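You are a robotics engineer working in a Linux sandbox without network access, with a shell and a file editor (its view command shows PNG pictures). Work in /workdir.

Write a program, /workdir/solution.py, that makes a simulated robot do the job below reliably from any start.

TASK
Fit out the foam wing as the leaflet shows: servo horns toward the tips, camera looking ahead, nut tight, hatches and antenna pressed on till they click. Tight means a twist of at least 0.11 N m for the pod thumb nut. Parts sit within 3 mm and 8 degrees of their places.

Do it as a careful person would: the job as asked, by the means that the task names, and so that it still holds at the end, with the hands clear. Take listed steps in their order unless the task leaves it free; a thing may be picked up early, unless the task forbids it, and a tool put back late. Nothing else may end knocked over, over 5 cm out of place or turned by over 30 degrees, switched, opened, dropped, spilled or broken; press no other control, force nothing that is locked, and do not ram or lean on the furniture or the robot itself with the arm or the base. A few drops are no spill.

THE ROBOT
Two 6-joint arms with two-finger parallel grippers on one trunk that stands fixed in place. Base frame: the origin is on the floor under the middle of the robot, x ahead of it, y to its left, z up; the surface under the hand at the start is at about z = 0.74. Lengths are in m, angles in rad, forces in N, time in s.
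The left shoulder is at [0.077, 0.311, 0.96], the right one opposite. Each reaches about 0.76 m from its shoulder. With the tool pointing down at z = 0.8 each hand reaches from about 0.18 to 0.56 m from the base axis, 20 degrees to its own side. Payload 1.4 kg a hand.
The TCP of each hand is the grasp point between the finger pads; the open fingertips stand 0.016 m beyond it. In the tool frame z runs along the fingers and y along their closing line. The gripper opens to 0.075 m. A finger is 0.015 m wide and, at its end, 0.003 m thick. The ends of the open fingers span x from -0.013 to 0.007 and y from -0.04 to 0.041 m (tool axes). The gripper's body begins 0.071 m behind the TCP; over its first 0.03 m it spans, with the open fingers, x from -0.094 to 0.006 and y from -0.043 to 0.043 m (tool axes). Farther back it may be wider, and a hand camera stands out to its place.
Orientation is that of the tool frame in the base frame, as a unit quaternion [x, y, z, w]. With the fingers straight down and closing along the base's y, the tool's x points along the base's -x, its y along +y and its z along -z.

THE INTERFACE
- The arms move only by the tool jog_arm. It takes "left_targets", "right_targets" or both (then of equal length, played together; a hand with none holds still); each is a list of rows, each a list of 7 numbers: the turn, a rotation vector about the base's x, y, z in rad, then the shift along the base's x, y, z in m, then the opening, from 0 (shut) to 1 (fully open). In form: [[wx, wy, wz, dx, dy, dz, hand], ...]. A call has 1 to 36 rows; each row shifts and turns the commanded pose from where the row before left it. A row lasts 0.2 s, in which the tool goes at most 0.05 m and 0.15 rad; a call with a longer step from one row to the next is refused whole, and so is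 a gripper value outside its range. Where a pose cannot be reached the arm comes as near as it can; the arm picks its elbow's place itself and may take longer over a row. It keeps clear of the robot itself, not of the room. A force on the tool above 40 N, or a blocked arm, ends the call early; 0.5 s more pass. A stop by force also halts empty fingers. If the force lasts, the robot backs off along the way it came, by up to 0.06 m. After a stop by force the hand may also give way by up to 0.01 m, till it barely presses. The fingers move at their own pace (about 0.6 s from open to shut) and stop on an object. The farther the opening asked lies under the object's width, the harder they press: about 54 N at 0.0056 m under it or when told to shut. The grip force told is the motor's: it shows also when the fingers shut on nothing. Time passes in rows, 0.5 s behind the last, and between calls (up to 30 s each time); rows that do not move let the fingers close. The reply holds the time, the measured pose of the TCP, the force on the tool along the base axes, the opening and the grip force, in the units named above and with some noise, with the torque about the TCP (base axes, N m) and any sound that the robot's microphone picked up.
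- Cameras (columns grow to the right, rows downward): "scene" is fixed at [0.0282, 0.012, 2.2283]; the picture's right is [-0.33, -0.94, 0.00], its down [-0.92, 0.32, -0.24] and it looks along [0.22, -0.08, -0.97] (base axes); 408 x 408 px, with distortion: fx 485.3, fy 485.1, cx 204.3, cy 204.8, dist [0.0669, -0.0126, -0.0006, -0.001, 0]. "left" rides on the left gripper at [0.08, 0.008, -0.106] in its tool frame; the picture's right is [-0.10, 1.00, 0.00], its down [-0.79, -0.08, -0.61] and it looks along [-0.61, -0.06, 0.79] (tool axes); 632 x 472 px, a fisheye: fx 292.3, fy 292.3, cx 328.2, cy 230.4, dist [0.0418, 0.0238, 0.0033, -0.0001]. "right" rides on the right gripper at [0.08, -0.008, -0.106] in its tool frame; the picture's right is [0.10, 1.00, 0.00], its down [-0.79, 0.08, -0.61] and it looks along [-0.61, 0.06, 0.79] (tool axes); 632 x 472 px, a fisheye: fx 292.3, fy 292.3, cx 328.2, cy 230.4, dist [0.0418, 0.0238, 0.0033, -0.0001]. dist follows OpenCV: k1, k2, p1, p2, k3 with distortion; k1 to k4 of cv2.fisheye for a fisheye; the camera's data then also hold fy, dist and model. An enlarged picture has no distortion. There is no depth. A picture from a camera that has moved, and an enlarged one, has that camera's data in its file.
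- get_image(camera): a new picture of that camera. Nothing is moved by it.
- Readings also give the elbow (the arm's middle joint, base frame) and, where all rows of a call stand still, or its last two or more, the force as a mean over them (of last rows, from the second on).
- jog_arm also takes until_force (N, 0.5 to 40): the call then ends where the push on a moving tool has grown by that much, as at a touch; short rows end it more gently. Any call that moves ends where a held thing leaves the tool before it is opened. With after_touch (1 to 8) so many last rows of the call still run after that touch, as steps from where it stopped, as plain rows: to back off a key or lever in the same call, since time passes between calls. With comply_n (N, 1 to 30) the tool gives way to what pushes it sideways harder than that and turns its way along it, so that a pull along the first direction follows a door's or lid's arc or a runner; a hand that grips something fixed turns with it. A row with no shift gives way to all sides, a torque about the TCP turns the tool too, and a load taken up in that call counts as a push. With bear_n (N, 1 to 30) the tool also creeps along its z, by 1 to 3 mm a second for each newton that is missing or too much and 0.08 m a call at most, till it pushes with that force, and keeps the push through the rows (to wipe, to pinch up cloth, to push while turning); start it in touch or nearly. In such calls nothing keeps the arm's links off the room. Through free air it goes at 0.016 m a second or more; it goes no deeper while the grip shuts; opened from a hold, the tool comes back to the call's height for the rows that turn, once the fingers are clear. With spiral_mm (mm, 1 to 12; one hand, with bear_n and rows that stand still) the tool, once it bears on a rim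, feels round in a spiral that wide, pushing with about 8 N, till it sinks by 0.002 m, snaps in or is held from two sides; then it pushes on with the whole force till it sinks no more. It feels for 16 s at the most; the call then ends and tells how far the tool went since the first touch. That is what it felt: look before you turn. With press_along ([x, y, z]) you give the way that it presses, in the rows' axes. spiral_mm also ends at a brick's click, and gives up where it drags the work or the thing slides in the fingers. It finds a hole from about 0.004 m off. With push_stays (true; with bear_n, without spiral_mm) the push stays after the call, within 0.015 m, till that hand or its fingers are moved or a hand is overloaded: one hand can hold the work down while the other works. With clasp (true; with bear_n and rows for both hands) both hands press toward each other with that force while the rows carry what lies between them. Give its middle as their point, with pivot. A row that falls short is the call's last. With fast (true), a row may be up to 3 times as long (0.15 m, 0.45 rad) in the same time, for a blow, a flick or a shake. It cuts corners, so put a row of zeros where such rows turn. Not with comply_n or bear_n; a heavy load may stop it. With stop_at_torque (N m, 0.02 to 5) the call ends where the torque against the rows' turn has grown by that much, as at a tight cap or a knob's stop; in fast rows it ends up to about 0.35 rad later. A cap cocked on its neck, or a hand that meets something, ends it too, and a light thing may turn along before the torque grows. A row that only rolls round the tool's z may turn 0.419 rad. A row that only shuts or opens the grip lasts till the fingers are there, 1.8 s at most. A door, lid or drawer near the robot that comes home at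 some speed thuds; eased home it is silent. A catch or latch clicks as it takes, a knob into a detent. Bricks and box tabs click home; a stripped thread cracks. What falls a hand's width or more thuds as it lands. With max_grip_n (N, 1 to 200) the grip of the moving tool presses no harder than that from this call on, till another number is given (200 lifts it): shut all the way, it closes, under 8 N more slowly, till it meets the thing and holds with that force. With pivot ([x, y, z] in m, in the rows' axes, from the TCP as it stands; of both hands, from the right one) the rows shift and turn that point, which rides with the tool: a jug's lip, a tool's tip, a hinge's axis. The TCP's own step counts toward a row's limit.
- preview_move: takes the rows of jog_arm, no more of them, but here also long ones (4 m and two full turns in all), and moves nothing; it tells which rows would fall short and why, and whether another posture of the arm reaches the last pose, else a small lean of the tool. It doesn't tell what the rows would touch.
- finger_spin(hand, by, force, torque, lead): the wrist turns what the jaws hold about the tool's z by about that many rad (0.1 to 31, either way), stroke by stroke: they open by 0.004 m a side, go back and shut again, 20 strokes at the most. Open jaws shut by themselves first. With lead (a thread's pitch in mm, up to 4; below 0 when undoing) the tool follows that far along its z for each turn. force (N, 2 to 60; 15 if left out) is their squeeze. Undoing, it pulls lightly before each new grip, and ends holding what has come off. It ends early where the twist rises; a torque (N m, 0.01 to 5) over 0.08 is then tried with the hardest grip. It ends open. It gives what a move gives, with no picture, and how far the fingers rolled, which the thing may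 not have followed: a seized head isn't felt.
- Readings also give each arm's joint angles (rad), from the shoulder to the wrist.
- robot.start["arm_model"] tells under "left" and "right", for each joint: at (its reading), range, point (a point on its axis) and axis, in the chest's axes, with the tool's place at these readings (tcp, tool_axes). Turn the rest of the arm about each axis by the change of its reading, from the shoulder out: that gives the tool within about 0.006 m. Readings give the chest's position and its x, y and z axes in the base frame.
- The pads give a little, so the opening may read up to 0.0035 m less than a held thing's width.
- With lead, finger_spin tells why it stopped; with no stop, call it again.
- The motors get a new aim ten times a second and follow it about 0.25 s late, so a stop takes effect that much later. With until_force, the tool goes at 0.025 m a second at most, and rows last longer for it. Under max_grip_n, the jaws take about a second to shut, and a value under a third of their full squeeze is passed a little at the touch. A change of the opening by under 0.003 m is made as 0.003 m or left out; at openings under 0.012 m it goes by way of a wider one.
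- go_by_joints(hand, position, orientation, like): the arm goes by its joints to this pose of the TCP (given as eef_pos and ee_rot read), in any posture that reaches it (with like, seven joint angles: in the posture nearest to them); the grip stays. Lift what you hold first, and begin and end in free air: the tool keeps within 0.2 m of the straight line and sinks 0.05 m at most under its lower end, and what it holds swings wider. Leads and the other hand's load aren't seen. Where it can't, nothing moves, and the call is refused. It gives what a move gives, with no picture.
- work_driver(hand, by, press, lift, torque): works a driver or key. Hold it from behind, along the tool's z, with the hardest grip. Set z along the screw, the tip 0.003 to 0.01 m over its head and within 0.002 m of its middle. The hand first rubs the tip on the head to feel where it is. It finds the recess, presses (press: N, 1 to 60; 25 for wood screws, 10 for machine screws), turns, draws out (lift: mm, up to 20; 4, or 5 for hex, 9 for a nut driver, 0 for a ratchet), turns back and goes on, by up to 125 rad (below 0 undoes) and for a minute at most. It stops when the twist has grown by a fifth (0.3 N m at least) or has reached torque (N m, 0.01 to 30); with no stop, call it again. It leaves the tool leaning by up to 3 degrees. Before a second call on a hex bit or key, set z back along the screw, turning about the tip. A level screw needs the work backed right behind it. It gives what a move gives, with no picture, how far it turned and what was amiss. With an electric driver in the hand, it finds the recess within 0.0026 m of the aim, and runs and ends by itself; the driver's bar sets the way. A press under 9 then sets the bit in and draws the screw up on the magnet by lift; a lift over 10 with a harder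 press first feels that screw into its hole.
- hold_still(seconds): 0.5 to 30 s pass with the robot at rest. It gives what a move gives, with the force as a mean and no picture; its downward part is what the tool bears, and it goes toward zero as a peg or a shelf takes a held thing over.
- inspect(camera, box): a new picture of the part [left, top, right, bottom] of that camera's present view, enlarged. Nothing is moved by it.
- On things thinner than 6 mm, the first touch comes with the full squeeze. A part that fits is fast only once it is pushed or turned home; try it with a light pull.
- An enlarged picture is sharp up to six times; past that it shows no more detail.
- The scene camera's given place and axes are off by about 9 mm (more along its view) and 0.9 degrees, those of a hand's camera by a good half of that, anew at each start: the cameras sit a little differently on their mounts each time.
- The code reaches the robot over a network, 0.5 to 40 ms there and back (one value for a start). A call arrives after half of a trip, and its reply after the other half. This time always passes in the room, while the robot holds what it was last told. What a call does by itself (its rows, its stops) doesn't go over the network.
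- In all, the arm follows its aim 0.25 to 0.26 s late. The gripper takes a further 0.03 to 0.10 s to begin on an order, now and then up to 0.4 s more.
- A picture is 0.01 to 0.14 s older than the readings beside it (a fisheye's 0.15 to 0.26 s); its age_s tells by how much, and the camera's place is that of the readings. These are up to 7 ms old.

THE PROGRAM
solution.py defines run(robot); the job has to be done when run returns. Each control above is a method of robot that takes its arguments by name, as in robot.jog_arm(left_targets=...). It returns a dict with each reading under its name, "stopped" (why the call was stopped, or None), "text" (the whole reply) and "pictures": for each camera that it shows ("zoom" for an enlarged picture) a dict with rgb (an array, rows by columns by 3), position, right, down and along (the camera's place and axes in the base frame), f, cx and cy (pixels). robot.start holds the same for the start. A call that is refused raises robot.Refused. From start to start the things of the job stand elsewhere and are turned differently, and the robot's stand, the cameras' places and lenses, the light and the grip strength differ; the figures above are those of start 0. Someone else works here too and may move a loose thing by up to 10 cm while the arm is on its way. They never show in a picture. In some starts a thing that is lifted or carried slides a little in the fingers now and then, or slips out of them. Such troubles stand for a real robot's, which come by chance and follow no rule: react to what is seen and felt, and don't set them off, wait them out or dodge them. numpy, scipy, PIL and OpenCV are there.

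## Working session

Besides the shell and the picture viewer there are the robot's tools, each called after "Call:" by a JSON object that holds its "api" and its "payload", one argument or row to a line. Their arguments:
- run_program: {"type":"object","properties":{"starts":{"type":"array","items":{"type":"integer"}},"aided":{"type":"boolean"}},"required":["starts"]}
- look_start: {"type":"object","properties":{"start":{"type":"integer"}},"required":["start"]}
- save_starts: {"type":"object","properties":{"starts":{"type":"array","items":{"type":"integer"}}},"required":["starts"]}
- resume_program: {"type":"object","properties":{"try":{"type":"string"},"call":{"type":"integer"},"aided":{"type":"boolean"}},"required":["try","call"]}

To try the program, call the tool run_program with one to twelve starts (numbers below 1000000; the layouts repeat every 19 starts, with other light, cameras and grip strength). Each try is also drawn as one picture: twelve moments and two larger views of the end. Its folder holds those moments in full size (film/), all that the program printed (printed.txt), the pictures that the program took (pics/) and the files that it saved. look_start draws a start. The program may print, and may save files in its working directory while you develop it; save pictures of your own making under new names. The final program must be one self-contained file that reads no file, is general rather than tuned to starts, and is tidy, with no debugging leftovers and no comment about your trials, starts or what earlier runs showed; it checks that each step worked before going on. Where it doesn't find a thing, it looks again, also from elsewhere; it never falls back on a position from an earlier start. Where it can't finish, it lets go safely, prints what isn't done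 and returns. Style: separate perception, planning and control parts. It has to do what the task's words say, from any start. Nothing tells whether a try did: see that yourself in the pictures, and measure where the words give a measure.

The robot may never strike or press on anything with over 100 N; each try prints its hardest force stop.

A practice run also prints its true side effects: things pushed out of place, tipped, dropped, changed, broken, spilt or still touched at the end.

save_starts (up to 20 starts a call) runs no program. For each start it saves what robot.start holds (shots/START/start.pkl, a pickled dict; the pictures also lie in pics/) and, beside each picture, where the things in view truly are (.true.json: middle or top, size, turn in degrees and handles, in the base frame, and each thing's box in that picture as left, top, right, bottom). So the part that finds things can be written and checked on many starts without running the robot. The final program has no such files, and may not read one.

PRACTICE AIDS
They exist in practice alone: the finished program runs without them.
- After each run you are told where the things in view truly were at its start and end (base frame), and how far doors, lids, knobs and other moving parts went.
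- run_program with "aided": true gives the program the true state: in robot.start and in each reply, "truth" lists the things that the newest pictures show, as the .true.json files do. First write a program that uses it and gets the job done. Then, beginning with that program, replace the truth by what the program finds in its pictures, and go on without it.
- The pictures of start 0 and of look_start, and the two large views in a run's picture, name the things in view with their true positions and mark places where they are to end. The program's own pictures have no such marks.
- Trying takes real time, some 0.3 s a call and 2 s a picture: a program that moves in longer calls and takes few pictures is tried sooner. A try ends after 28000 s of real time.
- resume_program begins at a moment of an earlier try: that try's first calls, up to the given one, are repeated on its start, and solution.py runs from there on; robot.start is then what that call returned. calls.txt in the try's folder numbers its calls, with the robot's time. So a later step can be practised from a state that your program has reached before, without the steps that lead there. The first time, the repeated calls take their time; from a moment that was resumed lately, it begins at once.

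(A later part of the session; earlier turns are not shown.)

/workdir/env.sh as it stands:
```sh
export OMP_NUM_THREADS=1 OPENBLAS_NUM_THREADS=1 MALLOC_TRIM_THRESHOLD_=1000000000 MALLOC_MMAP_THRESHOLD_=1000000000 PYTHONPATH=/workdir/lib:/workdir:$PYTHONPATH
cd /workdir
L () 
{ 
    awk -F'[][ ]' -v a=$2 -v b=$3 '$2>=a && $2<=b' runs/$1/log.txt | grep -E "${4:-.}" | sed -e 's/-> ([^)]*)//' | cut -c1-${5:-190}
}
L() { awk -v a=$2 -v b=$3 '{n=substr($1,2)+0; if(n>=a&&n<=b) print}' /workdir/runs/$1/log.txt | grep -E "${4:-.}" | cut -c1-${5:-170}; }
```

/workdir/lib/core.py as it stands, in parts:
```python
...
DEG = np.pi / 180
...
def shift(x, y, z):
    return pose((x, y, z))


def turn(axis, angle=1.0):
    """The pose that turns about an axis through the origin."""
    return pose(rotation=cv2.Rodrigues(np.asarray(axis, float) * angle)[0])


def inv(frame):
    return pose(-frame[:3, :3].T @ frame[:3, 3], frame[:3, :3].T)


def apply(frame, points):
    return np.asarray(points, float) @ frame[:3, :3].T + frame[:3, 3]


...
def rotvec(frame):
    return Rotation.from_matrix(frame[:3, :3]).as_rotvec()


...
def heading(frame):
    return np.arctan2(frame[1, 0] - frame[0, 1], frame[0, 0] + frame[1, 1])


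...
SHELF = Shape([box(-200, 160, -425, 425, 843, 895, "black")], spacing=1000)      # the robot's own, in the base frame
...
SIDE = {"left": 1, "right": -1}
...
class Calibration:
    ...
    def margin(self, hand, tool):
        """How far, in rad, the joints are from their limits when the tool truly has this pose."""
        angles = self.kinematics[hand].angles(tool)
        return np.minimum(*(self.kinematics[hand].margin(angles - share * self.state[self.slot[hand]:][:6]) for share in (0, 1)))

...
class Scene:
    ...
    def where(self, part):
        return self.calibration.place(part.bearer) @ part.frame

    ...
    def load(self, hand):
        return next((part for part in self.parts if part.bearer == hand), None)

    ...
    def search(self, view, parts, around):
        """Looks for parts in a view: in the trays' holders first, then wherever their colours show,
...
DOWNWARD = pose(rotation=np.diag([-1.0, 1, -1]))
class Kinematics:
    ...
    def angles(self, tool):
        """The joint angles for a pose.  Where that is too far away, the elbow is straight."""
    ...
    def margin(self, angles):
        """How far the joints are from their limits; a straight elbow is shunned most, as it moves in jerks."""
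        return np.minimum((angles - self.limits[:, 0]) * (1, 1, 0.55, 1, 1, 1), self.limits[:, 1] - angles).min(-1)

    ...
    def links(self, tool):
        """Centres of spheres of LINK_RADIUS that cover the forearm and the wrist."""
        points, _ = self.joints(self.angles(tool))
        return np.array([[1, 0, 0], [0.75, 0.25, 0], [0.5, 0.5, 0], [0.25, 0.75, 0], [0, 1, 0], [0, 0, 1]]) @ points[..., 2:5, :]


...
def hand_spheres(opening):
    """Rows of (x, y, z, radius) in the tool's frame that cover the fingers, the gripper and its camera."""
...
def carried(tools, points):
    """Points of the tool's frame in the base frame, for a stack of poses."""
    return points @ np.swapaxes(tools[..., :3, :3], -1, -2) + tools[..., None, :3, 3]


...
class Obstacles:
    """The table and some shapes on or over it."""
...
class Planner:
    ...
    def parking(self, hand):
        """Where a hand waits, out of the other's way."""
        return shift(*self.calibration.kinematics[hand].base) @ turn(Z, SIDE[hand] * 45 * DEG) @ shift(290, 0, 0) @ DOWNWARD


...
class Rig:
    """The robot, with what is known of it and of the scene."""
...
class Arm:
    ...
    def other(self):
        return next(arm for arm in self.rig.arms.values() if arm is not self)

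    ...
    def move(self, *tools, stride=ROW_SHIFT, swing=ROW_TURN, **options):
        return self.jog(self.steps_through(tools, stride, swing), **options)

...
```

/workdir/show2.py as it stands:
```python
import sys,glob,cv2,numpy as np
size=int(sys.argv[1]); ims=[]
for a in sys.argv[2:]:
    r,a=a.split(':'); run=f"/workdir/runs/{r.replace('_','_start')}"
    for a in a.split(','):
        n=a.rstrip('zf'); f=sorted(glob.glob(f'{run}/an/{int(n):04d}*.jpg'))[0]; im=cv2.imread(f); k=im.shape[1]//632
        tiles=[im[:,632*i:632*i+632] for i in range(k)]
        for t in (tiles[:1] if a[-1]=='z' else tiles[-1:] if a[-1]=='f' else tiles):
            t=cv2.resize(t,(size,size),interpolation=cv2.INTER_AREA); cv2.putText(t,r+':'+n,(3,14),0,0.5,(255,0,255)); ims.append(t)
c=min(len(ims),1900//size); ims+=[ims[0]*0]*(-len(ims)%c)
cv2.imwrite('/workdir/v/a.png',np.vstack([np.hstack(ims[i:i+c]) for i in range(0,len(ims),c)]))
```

```bash
cd /workdir; source env.sh; L 028_start12 20 90 . 215 | tail -62
```

```text
[30 69s] L 17r (223.5 -164.8 -143.5) -> (495.1 330.6 817.8) F (-2.8 -0.4 0.1) w37.1    
[32 69s] look L NO WING (1.5 2.0 -1.4 | -0.1 -0.0 -0.1)
[32 69s] locate 2.1s transmitter True 0.71 (-0.5 -0.8 0.5 | -0.0 0.0 -1.2) up 1.00 oriented True
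[33 78s] L 2r (-1.8 -13.4 -36.2) -> (496.3 317.6 781.6) F (-0.3 -0.1 0.4) w37.1    
[34 79s] L 2r (-0.8 0.8 -11.5) -> (493.9 318.5 769.3) F (-2.6 -0.7 0.7) w37.1    
[35 80s] L 2r (1.6 0.0 -5.2) -> (495.1 317.8 762.9) F (-0.6 -0.3 0.6) w37.1    
[36 81s] L 1r (0.4 0.6 1.2) -> (495.6 317.5 763.5) F (-1.6 -0.1 0.7) w37.1    
[37 82s] L 1r (0.0 0.0 0.0) -> (496.6 317.8 764.1) F (-0.3 -0.4 -0.2) w26.9    
[38 83s] L 3r (0.0 0.0 45.0) -> (496.8 318.7 804.6) F (-0.4 0.3 -0.3) w26.9    
[39 87s] L 16r (-131.9 -463.6 -0.2) -> (357.5 -145.2 812.5) F (0.1 -0.7 -0.6) w26.9  rel (0.1 -0.7 39.4 | -0.0 -0.6 -0.0)  
[41 87s] look L wing (-1.0 3.0 -4.0 | 1.4 -0.3 0.0) load 0.79 (1.1 -0.1 -0.8 | -0.0 -0.5 0.1) rel (-0.9 4.0 35.6 | 0.8 -0.9 -0.0) TRUE (-14.2 -67.7 60.0) yaw 0 tilt 2 z [48, 71]
[42 90s] L 4r (2.0 -4.1 -16.4) -> (357.3 -148.3 788.1) F (-1.2 0.7 0.6) w26.9  rel (-3.3 -0.6 15.7 | -4.0 7.7 -0.3)  
[44 90s] look L wing (0.2 0.5 -0.2 | -0.1 0.0 -0.1) load 0.80 (0.1 0.0 -0.2 | 0.0 0.2 0.0) rel (-3.0 0.2 15.6 | -3.9 7.7 -0.4) TRUE (-14.3 -71.7 40.0) yaw 0 tilt 8 z [26, 54]
[45 93s] L 3r (1.1 -1.9 -1.6) -> (358.4 -152.4 787.7) F (-0.3 0.0 -0.6) w26.9  rel (-1.7 -3.2 15.5 | -4.6 7.7 -0.1)  
[46 94s] L 3r (-0.3 1.2 -3.9) -> (358.9 -152.3 784.3) F (0.0 -0.4 -0.4) w26.9  rel (-1.2 -3.2 12.1 | -4.9 7.9 -0.3)  
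[47 95s] L 4r (3.1 5.3 -1.0) -> (361.1 -148.5 781.8) F (-0.4 -0.4 0.1) w26.9  rel (0.9 0.5 9.6 | -5.0 8.0 -0.2)  
[48 97s] L 5r (-2.2 -1.3 -2.6) -> (359.5 -149.3 779.5) F (0.3 -1.7 0.0) w26.9  rel (2.0 1.2 6.8 | -0.6 0.2 -0.3)  
[49 98s] L 3r (0.0 -0.0 -1.9) -> (359.9 -149.0 779.3) F (0.4 -0.2 2.0) w26.9  rel (2.4 1.5 6.6 | -0.6 0.3 -0.2)  
[50 99s] L 1r (0.0 0.0 0.0) -> (359.7 -149.2 780.1) F (0.3 -0.8 0.2) w31.8    
[51 100s] L 3r (0.3 0.0 44.9) -> (358.5 -147.6 819.6) F (2.2 -1.3 -0.3) w31.8    
[53 100s] look L wing (-0.3 0.1 -0.2 | 0.0 0.0 0.0)
[53 100s] SEAT video transmitter True out 0.4 0.62 (0.1 -0.1 0.1 | -0.8 0.3 -0.1) TRUE (-11.3 -71.8 24.0) yaw -1 tilt 0 z [13, 35]
[53 100s] ===== antenna real 219s cpu 47s mem 242
[53 100s] plan 8.1s antenna table 9.4 right tilt 35 head -14 open 23 short 0.0 > right tilt 51 head -90 open 22 short -9.9 tip (-0.4 0.0 37.7) w 17.6
[54 114s] L 19r (-101.1 646.4 139.4) -> (270.1 504.7 963.0) F (0.8 0.7 0.8) w31.8    
[55 116s] R 8r (288.9 32.3 -143.7) -> (548.5 -476.2 818.9) F (-0.6 0.5 0.5) w23.4    
[57 116s] look R NO WING (-0.9 1.6 -2.2 | 0.4 0.4 -0.2)
[57 116s] locate 3.6s antenna True 0.70 (-2.0 -0.7 2.4 | -0.1 -0.0 0.0) up 0.00 oriented True
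[58 120s] R 2r (7.9 -15.4 -34.6) -> (556.4 -492.3 780.8) F (-1.3 1.0 0.4) w23.4    
[59 121s] R 2r (-2.8 -1.0 -8.5) -> (555.9 -493.5 773.3) F (0.8 0.1 -0.4) w23.4    
[60 122s] R 2r (-2.9 -1.6 -6.9) -> (553.4 -494.3 765.9) F (-0.1 0.4 -0.3) w23.4    
[61 123s] R 1r (0.0 0.0 0.0) -> (553.2 -494.2 765.9) F (0.0 0.1 0.1) w16.1    
[62 124s] R 4r (-0.2 0.1 45.1) -> (548.8 -495.0 804.1) F (0.4 0.1 -1.5) w16.1    
[63 129s] R 20r (-293.8 344.4 15.2) -> (268.4 -151.8 827.2) F (0.5 -0.4 0.4) w16.1    
[65 129s] look R wing (-0.2 -5.5 2.9 | -0.2 -0.6 0.1) load 0.59 (-0.1 -0.1 -0.3 | 1.5 2.7 2.7)  
[66 135s] R 4r (0.2 0.6 -37.5) -> (269.4 -151.3 793.5) F (-1.3 0.6 1.0) w16.1    
[67 136s] R 2r (-0.8 -1.1 -6.0) -> (270.9 -152.6 793.4) F (0.3 -0.5 4.9) w16.1    
[68 138s] R 5r (-2.4 0.2 -9.3) -> (272.6 -152.4 793.9) F (2.7 -3.4 13.7) w16.1    
[69 138s] R 1r (0.0 0.0 0.0) -> (275.0 -151.9 794.8) F (3.1 -3.6 14.1) w21.0    
[70 140s] R 4r (-2.3 -0.6 45.1) -> (263.9 -152.7 822.0) F (0.1 -0.7 -0.4) w21.3    heard: thud
[71 141s] R 2r (8.7 0.3 18.0) -> (270.9 -151.3 838.3) F (-0.8 0.0 -0.2) w21.3    
[71 141s] plan 0.0s antenna antenna 0.3 right tilt 0 head 75 open 27 short 0.0 > right tilt 0 head -0 open 22 short 0.0 tip (-1.0 0.0 27.2) w 17.6
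[72 146s] R 22r (-3.4 18.9 -1.4) -> (264.6 -142.4 844.0) F (-0.3 0.4 0.1) w26.2    
[74 146s] look R wing (-1.7 -2.1 -0.7 | -0.2 -0.0 -0.2)
[74 146s] locate 1.9s antenna False 0.59 (0.0 0.0 0.0 | 0.0 0.0 0.0) up 1.00 oriented True
[74 146s] search 11s anten:0.00
[75 158s] R 5r (18.5 23.9 3.9) -> (282.5 -116.8 846.9) F (-0.7 -0.9 0.7) w26.2    
[77 158s] look R wing (0.1 2.0 -1.0 | 0.2 -0.2 0.3)
[77 158s] search 12s anten:0.00
[78 170s] R 7r (-23.8 -93.0 -30.6) -> (256.4 -209.6 811.7) F (0.9 0.9 0.2) w26.2    
[80 170s] look R wing (-0.1 -0.7 0.5 | -0.1 0.0 -0.1)
[80 170s] search 11s anten:0.00
[81 183s] R 14r (151.2 -211.3 97.5) -> (405.2 -410.0 910.9) F (-1.1 0.0 1.0) w26.2    
[83 183s] look R wing (-1.3 1.0 -0.9 | 0.3 0.3 -0.1)
[83 183s] search 17s anten:0.00
[84 196s] R 13r (11.9 -33.9 0.3) -> (412.6 -447.1 907.1) F (-0.6 0.3 0.0) w26.2    
[86 196s] look R wing (0.5 -2.2 -0.3 | -0.0 -0.1 -0.3)
[86 196s] search 17s anten:0.00
[87 211s] R 16r (-153.2 -64.5 52.6) -> (266.1 -506.1 962.0) F (-0.4 0.8 -0.8) w26.2    
[88 215s] L 12r (35.2 -436.5 -41.4) -> (301.4 68.0 925.3) F (-0.4 0.0 0.2) w31.8    
[90 215s] look L wing (-2.1 -3.6 2.9 | -0.8 -0.1 0.1)
[90 215s] search 12s anten:0.00
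```

```bash
cd /workdir; source env.sh; python3 show2.py 500 028_12:57z,65f,65z,74f,74z,77f; grep -n -i -A14 "antenna" src/c_catalogue.py | head -60; sed -n 283,300p src/i_plan.py
```

```text
170:def make_antenna():
171-    return Shape([lathe([(6, 0), (6, 9.8)], "gold", sides=16), lathe([(5.7, 9.8), (5.7, 18), (4.3, 19.8)], "black", sides=16),
172-                  lathe([(2.5, 19.8), (2.5, 26.6)], "black", sides=12, creases=False),
173-                  lathe([(3, 26.6), (8.8, 30.7), (8.8, 42.5), (7, 45)], "white", sides=16)])
174-
175-
176-def make_tray():
177-    """The floor and the four walls, with the edges of the rim and of the label."""
178-    def rim(inset):
179-        corner = [(150 - inset, 84.2), (147.4 - 0.7 * inset, 90.4 - 0.7 * inset), (141.2, 93 - inset)]
180-        side = [(x, y, RIM) for x, y in corner] + [(-x, y, RIM) for x, y in corner[::-1]]
181-        return np.vstack([side, mirrored(side)])
182-
183-    walls = [box(-150, 150, y, y + 3, 0, RIM, "tray", outline=False) for y in (-93, 90)]
184-    walls += [box(x, x + 3, -93, 93, 0, RIM, "tray", outline=False) for x in (-150, 147)]
--
280:    "antenna": Kind(make_antenna(), "gold", 24, [Grip(1, (-1, -8.8, 31), (1, 8.8, 42.5)), Grip(2, (-4, -4, 0), (4, 4, 45))],
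281-                    tray="right"),
282-    "camera": Kind(make_camera(), "teal", 1, [Grip(1, (-3, -11.5, 10), (8, 11.5, 21.2))], knobs=[(2, 0, 24.9)]),
283-    "fin": Kind(make_fin(), "orange", 1, [Grip(1, (18, -2, 46), (36, 2, 77)), Grip(0, (-29.8, -2, 0), (29.8, 2, 21))],
284-                thin=True, knobs=[(21, 0, 78)]),
285-}
286-
287-
288-@dataclass
289-class Tray:
290-    name: str
291-    body: Shape
292-    holders: list       # the kinds of part that it has holders for, each with its pose in the tray
293-
294-
--
344:    Seat("antenna", "antenna", shift(-11, -72, 27), 8, 5, "click", leans=(-8, 8)),
345-    deck_pocket("camera", "camera", -123.2, 19),
346-    Seat("right fin", "fin", shift(79.2, -202, 3.3), 18.5, 13.5, "slot"),
347-    Seat("left fin", "fin", shift(79.2, 202, 3.3), 18.5, 13.5, "slot"),
348-]
349-NUT_SEAT = next(seat for seat in SEATS if seat.fit == "thread")

    def table_stops(self, part, obstacles, count):
        """Poses in which a part can be set down on the table, each with a cost."""
        kind = part.kind
        stops = [(kind.resting(down, angle * DEG, *spot), 0 if down[2] < -0.99 else 0.5)
                 for spot in self.free_spots(part, obstacles)[:count] for down in kind.rests[part.name == "fin":]
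                 for angle in np.arange(0, 360 / (kind.turns if abs(down[2]) > 0.99 else 1), 22.5)]
        return [stop for stop in stops if obstacles.room(apply(stop[0], kind.shape.skin) * (1, 1, 0) + (TABLE + 6) * Z, 0, 5) > 4.9]

    def free_spots(self, part, obstacles):
        """Places on the table between the things, where both arms reach well."""
        corners = np.vstack([apply(frame, shape.corners) for shape, frame in self.scene.furniture() if shape is not SHELF])
        hull = ConvexHull(corners[corners[:, 2] < TABLE + 30, :2]).equations
        spots = table_grid(TABLE + 0.0, 15).reshape(-1, 3)
        spots = spots[(spots[:, :2] @ hull[:, :2].T + hull[:, 2]).max(1) < 10]
        radius = min(np.linalg.norm((part.kind.shape.corners - part.kind.spot)[:, :2], axis=1).max(), 30) + 12
        rings = np.vstack([circle(0, 0, 6, share * radius, 16) for share in (0.3, 0.65, 1)])
        spots = spots[obstacles.room(spots[:, None] + rings, 0, 5) > 4.9]
```

View /workdir/v/a.png

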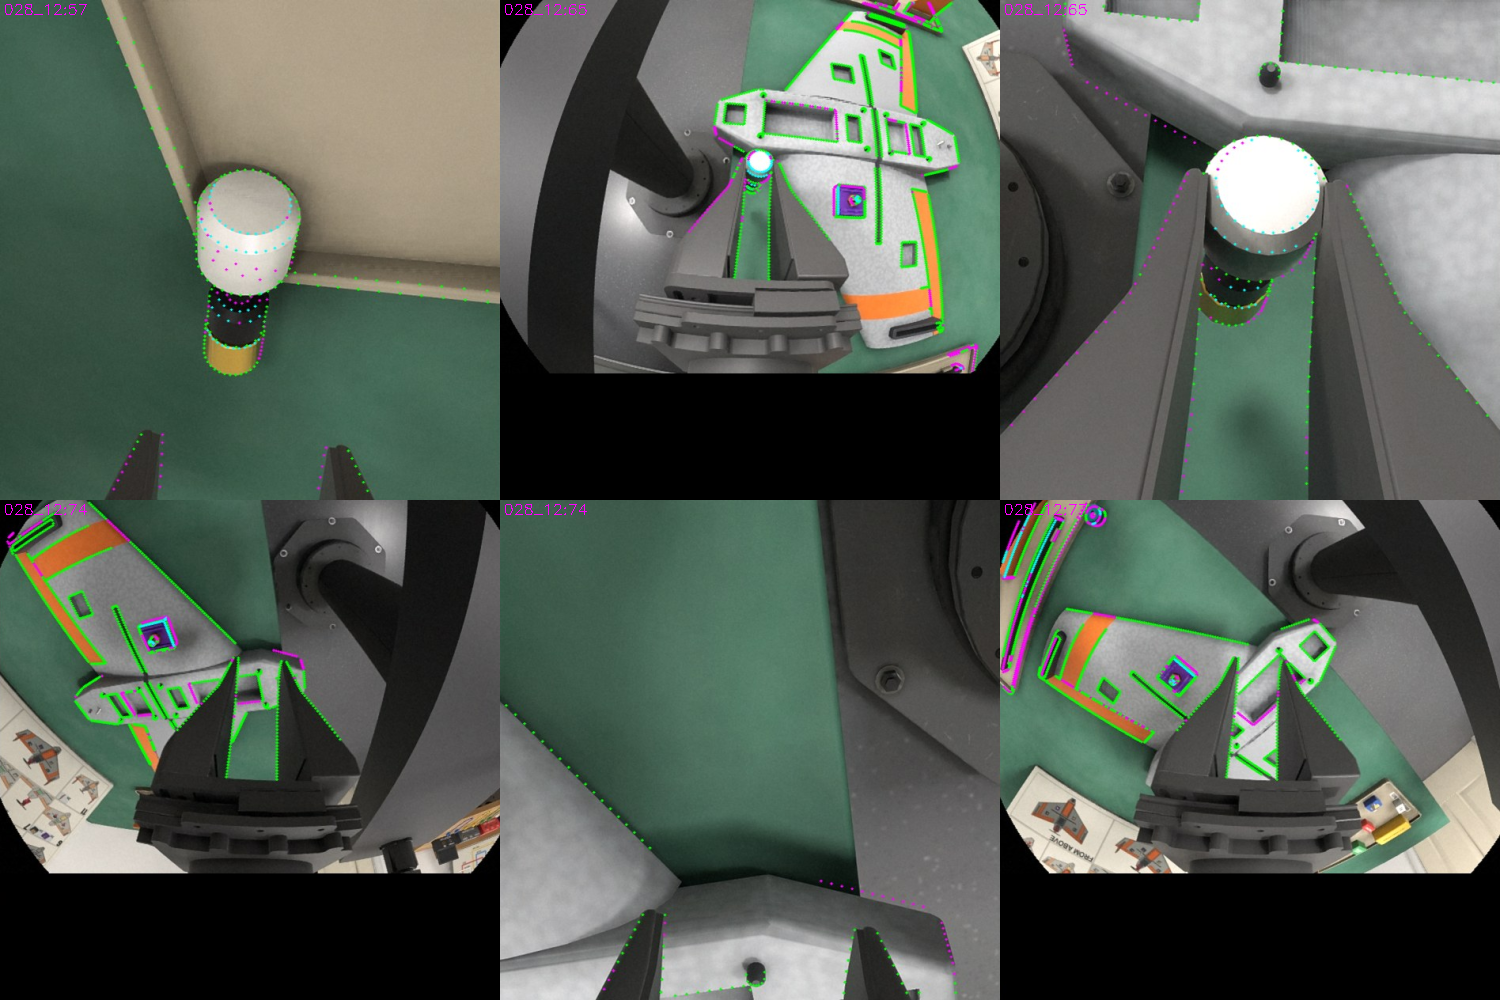

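```bash
cd /workdir; source env.sh; grep -n "SHELF\|^FINGER_SECTIONS" -A1 src/c_catalogue.py | head -20; cat > solution.py <<'EOT'
import sys,os; sys.path[:0]=['/workdir/lib','/workdir']; os.environ['OMP_NUM_THREADS']=os.environ['OPENBLAS_NUM_THREADS']='1'
from devrun import *
START=int(os.getcwd().split('start')[-1])
@guarded
def run(robot):
    rig=Rig(robot); rng=np.random.default_rng(START); out=[]; hand='left' if START%2==0 else 'right'
    arm=rig.arms[hand]; K=rig.calibration.kinematics[hand]
    arm.other.move(rig.planner.parking(arm.other.hand))
    arm.move(shift(360,SIDE[hand]*250,930)@DOWNWARD)
    def row(a,b,op): return [*map(float,rotvec(b@inv(a))),*map(float,(b-a)[:3,3]/1000),op]
    n=0
    while n<450:
        y=SIDE[hand]*rng.uniform(-200,420); z=rng.choice([rng.uniform(755,800),rng.uniform(800,960)],p=[.6,.4])
        T=shift(350,y,z)@turn(Z,rng.uniform(-180,180)*DEG)@turn(Y,rng.choice([0,0,-15,-30,-45,15,-55,30])*DEG)@turn(X,rng.normal()*6*DEG)@DOWNWARD
        T2=shift(-190,0,0)@T
        if min(K.margin(K.angles(t)) for t in (T,shift(-60,0,0)@T,shift(-120,0,0)@T))<0.08: continue
        op=float(rng.choice([0.3,0.3,1.0])); n+=1
        try: r=robot.preview_move(**{hand+'_targets':[row(arm.read,T,op),row(T,T2,op)]})
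        except robot.Refused as e: out.append((T,op,'REF '+str(e))); continue
        out.append((T,op,r['text']))
    pickle.dump((hand,K,out),open('prev.pkl','wb')); print(out[0][2][:600]); print(out[1][2][:600])
EOT
```

```text
96:FINGER_SECTIONS = [(16, -3.6, 0, 1.5), (14.5, -6.3, 0, 2.7), (5, -14.9, 0, 4.4), (-5, -22.8, 0, 6.1),
97-                   (-14, -31.5, 0.75, 8), (-30, -48.4, 2.3, 15), (-45, -69.9, 4.9, 21.1), (-57, -87.9, 5.7, 25.3),
--
262:SHELF = Shape([box(-200, 160, -425, 425, 843, 895, "black")], spacing=1000)      # the robot's own, in the base frame
263-KINDS = {
```

Call:
{"api": "run_program", "payload": {
  "starts": [0,1],
  "aided": true
}}

```text
start 0: the program ran to its end; ended at 8 s after 452 calls; force stops 0; side effects: none; picture: runs/029_start0/film.png
truly, at the start (base frame, m): foam wing middle [0.391, -0.112, 0.758], turned -89.0 degrees; carbon spar middle [0.407, -0.394, 0.75], turned -2.0 degrees; wing battery middle [0.314, 0.284, 0.756], turned -93.0 degrees; radio receiver middle [0.283, 0.213, 0.751], turned 99.0 degrees; autopilot module middle [0.394, 0.28, 0.752], turned -93.0 degrees; motor driver middle [0.335, 0.223, 0.751], turned -93.0 degrees; wing camera middle [0.449, 0.215, 0.757], turned -93.0 degrees; satellite receiver middle [0.391, 0.218, 0.752], turned -93.0 degrees; video transmitter middle [0.452, 0.277, 0.755], turned -93.0 degrees; servo middle [0.293, 0.171, 0.756], turned -93.0 degrees; servo middle [0.349, 0.168, 0.756], turned -93.0 degrees; wing fin middle [0.424, 0.167, 0.783], turned -93.0 degrees; wing fin middle [0.505, 0.162, 0.783], turned -93.0 degrees; motor pod middle [0.505, 0.244, 0.759], turned -93.0 degrees; nose hatch middle [0.335, -0.452, 0.753], turned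 -92.0 degrees; tail hatch middle [0.462, -0.457, 0.752], turned -92.0 degrees
truly, at the end (base frame, m): foam wing middle [0.391, -0.112, 0.758], turned -89.0 degrees; carbon spar middle [0.407, -0.394, 0.75], turned -2.0 degrees; wing battery middle [0.314, 0.284, 0.756], turned -93.0 degrees; radio receiver middle [0.283, 0.213, 0.751], turned 99.0 degrees; autopilot module middle [0.394, 0.28, 0.752], turned -93.0 degrees; motor driver middle [0.335, 0.223, 0.751], turned -93.0 degrees; wing camera middle [0.449, 0.215, 0.757], turned -93.0 degrees; satellite receiver middle [0.391, 0.218, 0.752], turned -93.0 degrees; video transmitter middle [0.452, 0.277, 0.755], turned -93.0 degrees; servo middle [0.293, 0.171, 0.756], turned -93.0 degrees; servo middle [0.349, 0.168, 0.756], turned -93.0 degrees; wing fin middle [0.424, 0.167, 0.783], turned -93.0 degrees; wing fin middle [0.505, 0.162, 0.783], turned -93.0 degrees; motor pod middle [0.505, 0.244, 0.759], turned -93.0 degrees; nose hatch middle [0.335, -0.452, 0.753], turned -92.0 degrees; tail hatch middle [0.462, -0.457, 0.752], turned -92.0 degrees
every row is in reach
left hand would fall short: row 2 (row 2: the arm would meet the robot's body; short by 0.029 m and 0.0 rad; no clear posture reaches the last pose from here)

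start 1: the program ran to its end; ended at 14 s after 452 calls; force stops 0; side effects: none; picture: runs/029_start1/film.png
truly, at the start (base frame, m): foam wing middle [0.381, -0.07, 0.758], turned -89.0 degrees; carbon spar middle [0.389, -0.355, 0.75], turned -3.0 degrees; wing battery middle [0.304, 0.315, 0.756], turned -88.0 degrees; radio receiver middle [0.287, 0.255, 0.751], turned -88.0 degrees; autopilot module middle [0.384, 0.319, 0.752], turned -88.0 degrees; motor driver middle [0.331, 0.256, 0.751], turned -88.0 degrees; wing camera middle [0.431, 0.266, 0.757], turned -174.0 degrees; satellite receiver middle [0.387, 0.257, 0.752], turned -88.0 degrees; video transmitter middle [0.442, 0.321, 0.755], turned -88.0 degrees; servo middle [0.293, 0.201, 0.756], turned -88.0 degrees; servo middle [0.349, 0.203, 0.756], turned -88.0 degrees; wing fin middle [0.424, 0.208, 0.783], turned -88.0 degrees; wing fin middle [0.506, 0.212, 0.783], turned -88.0 degrees; motor pod middle [0.498, 0.293, 0.759], turned -88.0 degrees; nose hatch middle [0.38, -0.42, 0.753], turned 83.0 degrees; tail hatch middle [0.489, -0.462, 0.752], turned -18.0 degrees
truly, at the end (base frame, m): foam wing middle [0.381, -0.07, 0.758], turned -89.0 degrees; carbon spar middle [0.389, -0.355, 0.75], turned -3.0 degrees; wing battery middle [0.304, 0.315, 0.756], turned -88.0 degrees; radio receiver middle [0.287, 0.255, 0.751], turned -88.0 degrees; autopilot module middle [0.384, 0.319, 0.752], turned -88.0 degrees; motor driver middle [0.331, 0.256, 0.751], turned -88.0 degrees; wing camera middle [0.431, 0.266, 0.757], turned -174.0 degrees; satellite receiver middle [0.387, 0.257, 0.752], turned -88.0 degrees; video transmitter middle [0.442, 0.321, 0.755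], turned -88.0 degrees; servo middle [0.293, 0.201, 0.756], turned -88.0 degrees; servo middle [0.349, 0.203, 0.756], turned -88.0 degrees; wing fin middle [0.424, 0.208, 0.783], turned -88.0 degrees; wing fin middle [0.506, 0.212, 0.783], turned -88.0 degrees; motor pod middle [0.498, 0.293, 0.759], turned -88.0 degrees; nose hatch middle [0.38, -0.42, 0.753], turned 83.0 degrees; tail hatch middle [0.489, -0.462, 0.752], turned -18.0 degrees
right hand would fall short: row 2 (row 2: the arm would meet the robot's body; short by 0.148 m and 0.0 rad; no clear posture reaches the last pose from here)
right hand would fall short: row 2 (row 2: the arm would meet the robot's body; short by 0.07 m and 0.0 rad; no clear posture reaches the last pose from here)
```

```bash
cd /workdir; source env.sh; cat > t14.py <<'EOT'
from core import *
import pickle,re
D=[]
for s in (0,1):
    hand,K,out=pickle.load(open(f'runs/029_start{s}/prev.pkl','rb'))
    for T,op,t in out:
        if 'row 1' in t or t.startswith('REF'): continue
        m=re.search(r"row 2: the arm would meet the robot's body; short by ([\d.]+) m and ([\d.]+)",t)
        if m: D.append((K,shift(-190+1000*float(m[1]),0,0)@T,op,True,float(m[2])))
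        elif 'every row' in t: D.append((K,shift(-190,0,0)@T,op,False,0))
print(len(D),sum(d[3] for d in D))
pickle.dump(D,open('prevD.pkl','wb'))
O=Obstacles([(SHELF,np.eye(4))])
def rooms(K,T,op):
    sp=hand_spheres(round(op*75,1)); P=np.vstack([apply(T,sp[:,:3]),K.links(T)]); R=np.r_[sp[:,3],[48]*6]
    lo,hi=np.array([-200,-425,843]),np.array([160,425,895])
    d=np.linalg.norm(np.maximum(np.maximum(lo-P,P-hi),0),axis=1)-R
    return d,sp
import collections
G=collections.defaultdict(list)
for K,T,op,b,a in D:
    d,sp=rooms(K,T,op); n=len(sp); d2=d.copy(); d2[n-3:n]=999
    i=d2.argmin(); name='link%d'%(i-n) if i>=n else 'z%d x%d'%(sp[i,2],sp[i,0]) if sp[i,3] else 'finger'
    G[(b,name)].append(d2[i])
for k in sorted(G): v=np.array(G[k]); print(k,len(v),np.round(np.percentile(v,[0,10,50,90,100]),0))
EOT
python3 t14.py
```

```text
892 779
(False, 'finger') 113 [ 0.  0.  8. 44. 48.]
(True, 'finger') 276 [  0.   0.   7.  30. 104.]
(True, 'link4') 4 [ 4.  5.  8.  9. 10.]
(True, 'link5') 144 [-29. -22.  17.  76.  90.]
(True, 'z-125 x-44') 2 [-27. -26. -22. -18. -17.]
(True, 'z-84 x-32') 5 [16. 17. 21. 23. 24.]
(True, 'z-84 x-56') 8 [-0. 13. 21. 24. 28.]
(True, 'z-84 x-8') 240 [-8.  3. 18. 36. 86.]
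(True, 'z-84 x-80') 100 [-10.   3.  18.  22.  26.]
```

```bash
cd /workdir; source env.sh; cat >> t14.py <<'EOT'
print()
rows=[]
for K,T,op,b,a in D:
    d,sp=rooms(K,T,op); n=len(sp); d2=d.copy(); d2[n-3:n]=999
    if b: rows.append((T[0,3],T[1,3]*np.sign(K.base[1]),T[2,3],d2.min(),d[n-3:n].min(),np.arccos(-T[2,2])/DEG,heading(T@inv(DOWNWARD))/DEG*np.sign(K.base[1]),op,a,K.margin(K.angles(T))))
rows=np.array(rows); np.set_printoptions(suppress=True,linewidth=200)
print(np.round(rows[rows[:,3]>32][:25],1)); print((rows[:,3]>32).sum())
print(np.round(rows[rows[:,3]<-3][:12],1))
EOT
python3 t14.py | tail -42
```

```text
(True, 'z-84 x-56') 8 [-0. 13. 21. 24. 28.]
(True, 'z-84 x-8') 240 [-8.  3. 18. 36. 86.]
(True, 'z-84 x-80') 100 [-10.   3.  18.  22.  26.]

[[ 310.   -55.9  791.1   78.3   -7.4   30.4   15.4    0.3    0.     0.6]
 [ 321.  -142.5  831.6   66.4  -11.1   45.5   -7.1    0.3    0.     0.6]
 [ 291.   414.3  766.9   77.8   -6.2   17.3   30.     0.3    0.     0.6]
 [ 282.   343.7  795.3   54.4    0.9   30.1   48.5    0.3    0.     0.3]
 [ 241.   178.7  890.5   41.3  -14.7   45.   -26.8    0.3    0.     0.2]
 [ 306.   -76.7  796.8   71.4   -1.1   30.6   33.3    0.3    0.     0.4]
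 [ 281.   272.5  793.5   56.5  -12.3   30.1  -38.4    0.3    0.     0.3]
 [ 197.   304.9  946.    42.8  151.1   30.2 -110.     0.3    0.     0.2]
 [ 313.   -19.5  778.8   71.9   -7.8   30.    -9.2    1.     0.     0.9]
 [ 180.   310.7  950.4   40.   162.8   15.1  -98.7    0.3    0.     0.1]
 [ 183.   339.7  949.2   38.3  140.6   11.   108.1    0.3    0.     0.3]
 [ 301.   261.   834.5   42.3    0.2   55.    37.5    0.3    0.     0.3]
 [ 263.    65.4  767.9   45.   -13.4   15.1  -43.     1.     0.     0.8]
 [ 320.  -186.6  833.3   39.7   -5.1   55.   -15.2    1.     0.     0.6]
 [ 279.   130.   776.    54.1    2.3   30.    48.2    0.3    0.     0.4]
 [ 291.  -104.2  762.7   86.4   -7.    15.1   21.3    0.3    0.     0.5]
 [ 311.   154.6  758.5   62.3    2.9   30.    -3.3    0.3    0.     0.5]
 [ 298.   100.4  775.    60.7   -0.1   30.1   35.8    0.3    0.     0.6]
 [ 260.   -20.   776.9   41.9  -21.    16.7  -44.7    0.3    0.     0.8]
 [ 283.   178.   775.1   32.6   24.5   45.6   45.7    1.     0.     0.3]
 [ 290.   395.3  774.5   83.6  -16.6   18.8  -12.4    0.3    0.     0.4]
 [ 322.   119.7  783.4   34.6   14.3   45.4   -8.     0.3    0.     0.4]
 [ 292.   317.8  758.6   87.9  -13.1   15.4   -1.5    1.     0.     0.5]
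 [ 266.   166.9  782.8   52.   -28.2   17.1  -33.1    0.3    0.     0.5]
 [ 273.     6.9  763.    42.9  -13.6   20.3  -46.6    0.3    0.     0.8]]
103
[[ 244.   408.3  823.8   -6.9   85.3    3.5  140.4    0.3    0.     0.3]
 [ 272.   367.5  760.7  -16.9   52.6   19.2  134.4    0.3    0.     0.2]
 [ 240.    20.9  836.2  -10.2   82.2   15.2 -118.4    0.3    0.     0.5]
 [ 290.   219.5  784.6   -7.6   64.4   30.  -138.6    1.     0.     0.4]
 [ 265.   331.2  758.5   -5.2    7.4   45.   -43.     0.3    0.     0.2]
 [ 276.   -92.1  772.5  -25.7   43.5   30.8 -132.1    1.     0.     0.3]
 [ 241.   387.8  796.9  -26.7   -6.1   55.   -28.2    0.3    0.     0.2]
 [ 298.    85.7  779.5  -28.5   56.9   30.4 -163.1    0.3    0.     0.3]
 [ 273.   289.2  772.4   -9.2   52.1   30.2 -123.6    1.     0.     0.3]
 [ 294.   150.   761.   -22.5    2.2   55.    14.     1.     0.     0.3]
 [ 285.  -168.7  763.6  -23.5   -1.    55.4  -18.7    1.     0.     0.7]
 [ 300.    70.8  769.7  -13.2    6.8   55.6   11.     0.3    0.     0.6]]
```

```bash
cd /workdir; source env.sh; cat > t15.py <<'EOT'
from core import *
import pickle
from scipy.optimize import least_squares
np.set_printoptions(suppress=True,linewidth=200)
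D=pickle.load(open('prevD.pkl','rb'))
T=np.array([d[1] for d in D]); B=np.array([d[3] for d in D]); OP=np.array([d[2] for d in D]); L=np.array([d[0].links(d[1]) for d in D])
def dist(P,box):
    lo,hi=np.array([-200,-425,box[1]]),np.array([box[0],425,box[2]])
    q=np.maximum(lo-P,P-hi); return np.linalg.norm(np.maximum(q,0),axis=-1)+np.minimum(q.max(-1),0)
def model(p,ret=False):
    box=(160,843,895); S=p[2:].reshape(-1,4); S2=np.vstack([S,S*(1,-1,1,1)])
    d=dist(carried(T,S2[:,:3]),box)-S2[:,3]
    dl=dist(L,box)-np.array([p[0]]*5+[p[1]])
    F=np.stack([carried(T,hand_spheres(o*75)[:-17,:3]) for o in (0.3,1.0)])[(OP>0.5).astype(int),np.arange(len(T))]
    d=np.c_[d,dl,dist(F,box).min(1)-7]
    if ret: return d
    m=d.min(1); return np.where(B,m,np.minimum(m,0))
best=None
for seed in range(6):
    rng=np.random.default_rng(seed)
    S=np.array([(-80,30,-84,30),(-8,30,-84,30),(-44,30,-84,30),(-44,5,-125,42),(-44,5,-160,42),(88,10,-116,35),(45,10,-128,25),(80,10,-140,25),(0,30,-100,25),(-70,30,-60,20)],float)+rng.normal(size=(10,4))*6*(seed>0)
    r=least_squares(lambda p:np.r_[model(p),0.02*(p[2:]-S.ravel())],np.r_[48,48,S.ravel()],loss='soft_l1',f_scale=3,max_nfev=40)
    print(seed,r.cost,np.round(np.percentile(model(r.x)[B],[0,2,10,50,90,98,100]),1))
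    if best is None or r.cost<best.cost: best=r
p=best.x; print(np.round(p[:2])); d=model(p,True); S=p[2:].reshape(-1,4); c=np.bincount(d.argmin(1)[B],minlength=d.shape[1])
print(np.c_[np.round(S),c[:10]+c[10:20]],c[20:])
EOT
time python3 t15.py
```

```text
0 13941.605217491215 [-25.3 -19.8 -10.4  -0.6  11.4  26.9  96.8]
1 11609.613390663762 [-25.3 -18.7  -9.   -0.4   8.8  21.3  68.6]
2 13853.91672941957 [-26.4 -19.8 -10.5  -0.5  11.2  26.6  95.7]
3 14383.488321337987 [-30.9 -18.8 -10.4  -0.7  12.1  30.3  96.8]
4 14031.003105895119 [-25.3 -19.8 -10.6  -0.7  11.1  25.7  96.2]
5 14127.999183103444 [-25.3 -18.9 -10.1  -0.7  12.5  30.1  96.8]
[43. 20.]
[[ -93.   69.  -77.    0.   79.]
 [  73.   39.  -63.  -15.   87.]
 [ -69.   47.  -94.   23.   77.]
 [ -54.   -7. -121.   24.    0.]
 [ -40.   -1. -169.   23.   18.]
 [  14.   17. -111.   -2.    2.]
 [  52.    0. -152.   18.   59.]
 [  95.    4. -143.    1.   74.]
 [  -5.   53.  -83.   17.  171.]
 [ -71.   19.  -62.   16.    0.]] [  0   0   0   0   1   0 211]
real	8m26.926s
user	8m25.571s
sys	0m1.273s
```

```bash
cd /workdir; source env.sh; cat > t15.py <<'EOT'
from core import *
import pickle
np.set_printoptions(suppress=True,linewidth=200)
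D=pickle.load(open('prevD.pkl','rb'))
rows=[]
for K,T,op,b,a in D:
    s=np.sign(K.base[1]); tilt=np.arccos(-T[2,2])/DEG
    if b and tilt<7 and T[2,3]<800: rows.append((abs(heading(T@inv(DOWNWARD))/DEG),T[0,3],T[1,3]*s,T[2,3],op,T[0,2]*57))
rows=np.array(sorted(rows)); print(' | '.join('%3d x%3d y%4d z%3d o%.1f l%2d'%tuple(r)+('\n' if i%4==3 else '') for i,r in enumerate(rows)))
EOT
python3 t15.py
```

```text
  0 x172 y 193 z776 o0.3 l 0 |   0 x174 y  66 z783 o0.3 l 0 |   1 x200 y 354 z767 o0.3 l 0 |   1 x175 y  50 z798 o0.3 l 0
 |   2 x206 y 279 z761 o1.0 l 0 |   3 x206 y 256 z758 o0.3 l 0 |   6 x192 y 342 z797 o1.0 l 0 |   6 x178 y  85 z790 o0.3 l 0
 |   6 x178 y 124 z791 o0.3 l 0 |   8 x179 y  39 z782 o0.3 l 0 |   8 x182 y 153 z759 o0.3 l 0 |   8 x180 y 146 z759 o1.0 l 0
 |   9 x180 y -68 z782 o0.3 l 0 |  10 x183 y-100 z776 o0.3 l 0 |  11 x183 y 361 z784 o1.0 l 1 |  12 x183 y -13 z771 o0.3 l 1
 |  12 x198 y 276 z794 o0.3 l-1 |  12 x186 y  54 z779 o0.3 l 0 |  13 x181 y -66 z772 o0.3 l-1 |  17 x186 y -33 z759 o0.3 l 0
 |  18 x189 y 306 z780 o0.3 l 0 |  18 x191 y 223 z766 o0.3 l 0 |  19 x205 y 318 z764 o0.3 l 0 |  20 x189 y -40 z772 o0.3 l 0
 |  21 x192 y 320 z768 o1.0 l 0 |  21 x195 y 118 z762 o1.0 l 0 |  22 x194 y 129 z771 o0.3 l 0 |  23 x193 y  11 z797 o1.0 l-2
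 |  23 x195 y 337 z793 o0.3 l-1 |  26 x193 y 392 z771 o0.3 l 0 |  27 x199 y  80 z761 o1.0 l 0 |  27 x196 y -19 z762 o0.3 l 0
 |  28 x196 y  42 z778 o0.3 l-1 |  28 x199 y-106 z789 o0.3 l 0 |  29 x198 y 153 z777 o0.3 l 0 |  30 x200 y 192 z799 o0.3 l-1
 |  32 x201 y 112 z797 o0.3 l 0 |  33 x201 y  31 z775 o1.0 l-2 |  34 x206 y 355 z764 o1.0 l 1 |  34 x204 y 157 z792 o0.3 l 0
 |  35 x208 y  44 z760 o0.3 l 3 |  35 x205 y -12 z791 o1.0 l 0 |  36 x202 y 302 z771 o1.0 l-3 |  40 x205 y 255 z769 o0.3 l-3
 |  42 x205 y  86 z781 o0.3 l-4 |  43 x208 y  94 z779 o0.3 l-4 |  44 x217 y 301 z767 o1.0 l 2 |  44 x212 y -40 z789 o0.3 l 1
 |  45 x212 y  95 z757 o0.3 l 0 |  47 x217 y 219 z794 o0.3 l 1 |  47 x220 y 166 z758 o0.3 l 2 |  48 x217 y 310 z773 o0.3 l-1
 |  48 x215 y 138 z798 o0.3 l 0 |  49 x217 y 141 z763 o0.3 l 0 |  49 x220 y   0 z781 o1.0 l 2 |  49 x216 y -99 z774 o0.3 l 1
 |  50 x214 y  19 z757 o0.3 l-2 |  53 x215 y 191 z794 o0.3 l-2 |  54 x219 y 277 z797 o0.3 l 1 |  59 x221 y   9 z756 o0.3 l 1
 |  60 x221 y 313 z755 o0.3 l 0 |  61 x221 y -34 z757 o1.0 l 0 |  62 x224 y 222 z765 o1.0 l 1 |  63 x225 y  73 z776 o0.3 l 3
 |  66 x222 y   3 z781 o0.3 l 0 |  68 x218 y 345 z781 o0.3 l-5 |  68 x221 y 115 z779 o0.3 l-3 |  68 x222 y 259 z761 o0.3 l-1
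 |  68 x221 y 245 z789 o0.3 l-3 |  69 x220 y 315 z787 o0.3 l-6 |  69 x220 y  90 z771 o0.3 l-4 |  70 x229 y 308 z794 o1.0 l 4
 |  71 x224 y  62 z789 o1.0 l-1 |  72 x229 y  32 z797 o0.3 l 2 |  72 x220 y 239 z797 o0.3 l-6 |  73 x232 y 161 z788 o1.0 l 5
 |  74 x232 y 375 z757 o1.0 l 4 |  75 x226 y 343 z755 o1.0 l 0 |  75 x232 y  79 z770 o0.3 l 5 |  76 x223 y 247 z785 o0.3 l-2
 |  82 x230 y 173 z795 o0.3 l 2 |  83 x230 y  55 z791 o0.3 l 1 |  85 x224 y 163 z755 o1.0 l-3 |  86 x223 y  98 z761 o0.3 l-4
 |  88 x227 y 417 z790 o0.3 l 0 |  88 x234 y 212 z765 o0.3 l 4 |  89 x232 y  29 z769 o1.0 l 4 |  89 x232 y  80 z797 o0.3 l 4
 |  89 x227 y 416 z785 o1.0 l-1 |  91 x224 y 244 z784 o0.3 l-6 |  91 x238 y -63 z780 o1.0 l 6 |  92 x234 y 246 z762 o1.0 l 0
 |  92 x232 y  66 z798 o0.3 l 0 |  94 x230 y 314 z792 o1.0 l-5 |  95 x236 y   8 z770 o1.0 l 0 |  96 x235 y  96 z799 o1.0 l-2
 |  97 x239 y 273 z774 o0.3 l-2 |  98 x238 y 348 z785 o0.3 l-4 |  99 x239 y   3 z764 o0.3 l-3 | 102 x245 y 320 z790 o0.3 l-1
 | 104 x247 y 325 z773 o0.3 l-2 | 108 x261 y 206 z777 o1.0 l 5 | 109 x256 y 171 z759 o0.3 l 0 | 110 x254 y 322 z777 o0.3 l-2
 | 111 x256 y  30 z773 o0.3 l-1 | 112 x256 y 164 z774 o0.3 l-2 | 113 x259 y 309 z766 o0.3 l 1 | 114 x258 y 161 z763 o0.3 l-3
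 | 115 x259 y 321 z759 o0.3 l-3 | 116 x267 y 328 z791 o1.0 l 4 | 117 x268 y 245 z770 o0.3 l 4 | 118 x262 y 282 z794 o0.3 l 0
 | 120 x264 y 185 z765 o0.3 l-1 | 122 x248 y 401 z758 o0.3 l-5 | 123 x267 y -54 z794 o0.3 l-1 | 129 x269 y -45 z783 o0.3 l-1
 | 130 x271 y  66 z766 o0.3 l 0 | 132 x274 y 112 z773 o0.3 l 0 | 133 x272 y -98 z790 o1.0 l-1 | 134 x271 y-101 z757 o0.3 l-3
 | 135 x279 y-145 z770 o0.3 l 3 | 135 x278 y  55 z771 o0.3 l 3 | 138 x277 y 114 z790 o0.3 l 3 | 150 x276 y -45 z776 o1.0 l 0
 | 151 x276 y-105 z794 o0.3 l 0 | 151 x276 y -79 z769 o1.0 l 0 | 157 x271 y -32 z775 o0.3 l-2 | 170 x267 y-134 z790 o1.0 l 0
```

```bash
cd /workdir; source env.sh; cat > t15.py <<'EOT'
from core import *
import pickle
from scipy.optimize import least_squares
np.set_printoptions(suppress=True,linewidth=200)
D=pickle.load(open('prevD.pkl','rb'))
D=[d for d in D if d[3]]
T=np.array([d[1] for d in D]); OP=np.array([d[2] for d in D]); L=np.array([d[0].links(d[1]) for d in D]); BASE=np.array([d[0].base for d in D])
def dist(P,box=(160,843,895)):
    q=np.maximum(np.array([-200,box[1]])-P[...,::2],P[...,::2]-np.array([box[0],box[2]])); return np.linalg.norm(np.maximum(q,0),axis=-1)+np.minimum(q.max(-1),0)
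U=np.array([p for p in itertools.product(np.linspace(0,1,9),repeat=3) if sum(x in(0,1) for x in p)>=2])
def bx(p): return np.array([p[0],-p[2],p[3]])+U*np.array([p[1]-p[0],2*p[2],p[4]-p[3]])
FF=[dist(carried(T,hand_spheres(o*75)[:-17,:3])).min(1) for o in (0.3,1.0)]; FF=np.where(OP>.5,FF[1],FF[0])
def model(p,ret=False):
    box=(160,p[10],p[11])
    a=dist(carried(T,bx(p[:5])),box).min(1)-6; b=dist(carried(T,bx(p[5:10])),box).min(1)-6
    b=np.where(b<-15,99,b)
    d=np.c_[a,b,FF-6,dist(L,box).min(1)-40]
    return d if ret else d.min(1)
p0=np.array([-90,3,63,-150,-71,60,105,22,-140,-95,843,895.])
r=least_squares(lambda p:np.r_[model(p),0.02*(p-p0)],p0,loss='cauchy',f_scale=2,max_nfev=25,diff_step=0.01)
print(np.round(r.x,1)); d=model(r.x,True); m=d.min(1)
for i in range(4):
    s=d.argmin(1)==i
    if s.any(): print(i,s.sum(),np.round(np.percentile(m[s],[0,2,10,50,90,98,100]),1))
for i in np.flatnonzero(m>8)[:22]:
    s=np.sign(BASE[i,1]); print('x%d y%d z%d tilt %d head %d op %.1f'%(T[i,0,3],T[i,1,3]*s,T[i,2,3],np.arccos(-T[i,2,2])/DEG,heading(T[i]@inv(DOWNWARD))/DEG*s,OP[i]),np.round(d[i]),'wrist from base',np.round(np.linalg.norm((L[i,-2:]-BASE[i])[:,:2],axis=1)),np.round(L[i,-2:,2]))
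print((m>8).sum())
EOT
time timeout 200 python3 t15.py
```

```text
[ -89.9    3.9   61.2 -149.8  -70.6   60.9  106.6   20.9 -141.   -96.2  843.6  897.1]
0 439 [-32.4 -30.2 -18.9  -1.1  19.9  59.2  78.4]
1 135 [-15.  -14.5 -13.3  -6.9  15.5  31.5  46. ]
2 192 [-27.6 -21.5 -17.4  -1.8  16.   34.2  48.9]
3 13 [-35.9 -32.2 -20.6 -14.5  -4.9   0.6   2.3]
x205 y8 z872 tilt 3 head -96 op 0.3 [ 42.  76.  12. 110.] wrist from base [372. 369.] [1112. 1038.]
x310 y-55 z791 tilt 30 head 15 op 0.3 [60. 99. 98. 85.] wrist from base [432. 436.] [1030.  957.]
x321 y-142 z831 tilt 45 head -7 op 0.3 [ 56.  99. 100.  73.] wrist from base [412. 451.] [1042.  979.]
x195 y397 z877 tilt 2 head 37 op 0.3 [ 42.  69.  11. 121.] wrist from base [210. 210.] [1117. 1043.]
x321 y24 z769 tilt 45 head 3 op 0.3 [ 43.  19. 107.  37.] wrist from base [292. 326.] [984. 919.]
x231 y23 z780 tilt 17 head 50 op 0.3 [ 9. 99. 29. 65.] wrist from base [364. 348.] [1024.  951.]
x241 y178 z890 tilt 45 head -26 op 0.3 [ 37.  99.  35. 102.] wrist from base [ 80. 132.] [1092. 1039.]
x309 y-86 z773 tilt 45 head -26 op 0.3 [18. 11. 85. 36.] wrist from base [343. 389.] [981. 923.]
x281 y272 z793 tilt 30 head -38 op 0.3 [27. 99. 64. 69.] wrist from base [161. 190.] [1028.  959.]
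x197 y304 z946 tilt 30 head -109 op 0.3 [ 56. 156.  37. 131.] wrist from base [156. 139.] [1140. 1068.]
x178 y275 z776 tilt 15 head -15 op 0.3 [12. 99. 15. 67.] wrist from base [226. 207.] [997. 925.]
x180 y310 z950 tilt 15 head -98 op 0.3 [ 92. 157.  34. 163.] wrist from base [144. 134.] [1173. 1100.]
x183 y339 z949 tilt 11 head 108 op 0.3 [104. 137.  32. 175.] wrist from base [ 94. 107.] [1185. 1112.]
x197 y307 z910 tilt 30 head 73 op 0.3 [ 68.  37.  17. 142.] wrist from base [138. 135.] [1151. 1077.]
x244 y333 z831 tilt 30 head 27 op 0.3 [10. 99. 28. 69.] wrist from base [109. 144.] [1062.  997.]
x263 y65 z767 tilt 15 head -43 op 1.0 [23. 99. 39. 68.] wrist from base [292. 310.] [1011.  940.]
x199 y74 z851 tilt 30 head 36 op 0.3 [ 25.  64.  15. 114.] wrist from base [291. 278.] [1046.  973.]
x185 y35 z799 tilt 30 head 16 op 1.0 [ 32.  16.  18. 104.] wrist from base [356. 335.] [992. 921.]
x177 y128 z929 tilt 45 head -71 op 0.3 [ 71.  18.  15. 141.] wrist from base [ 74. 124.] [1132. 1078.]
x312 y-8 z763 tilt 45 head 26 op 0.3 [21. 21. 91. 36.] wrist from base [389. 389.] [987. 913.]
x184 y67 z766 tilt 15 head 23 op 0.3 [10. 99. 18. 67.] wrist from base [302. 291.] [989. 916.]
x260 y-20 z776 tilt 16 head -44 op 0.3 [12. 99. 48. 58.] wrist from base [366. 383.] [1020.  948.]
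137
real	0m2.252s
user	0m2.051s
sys	0m0.187s
```

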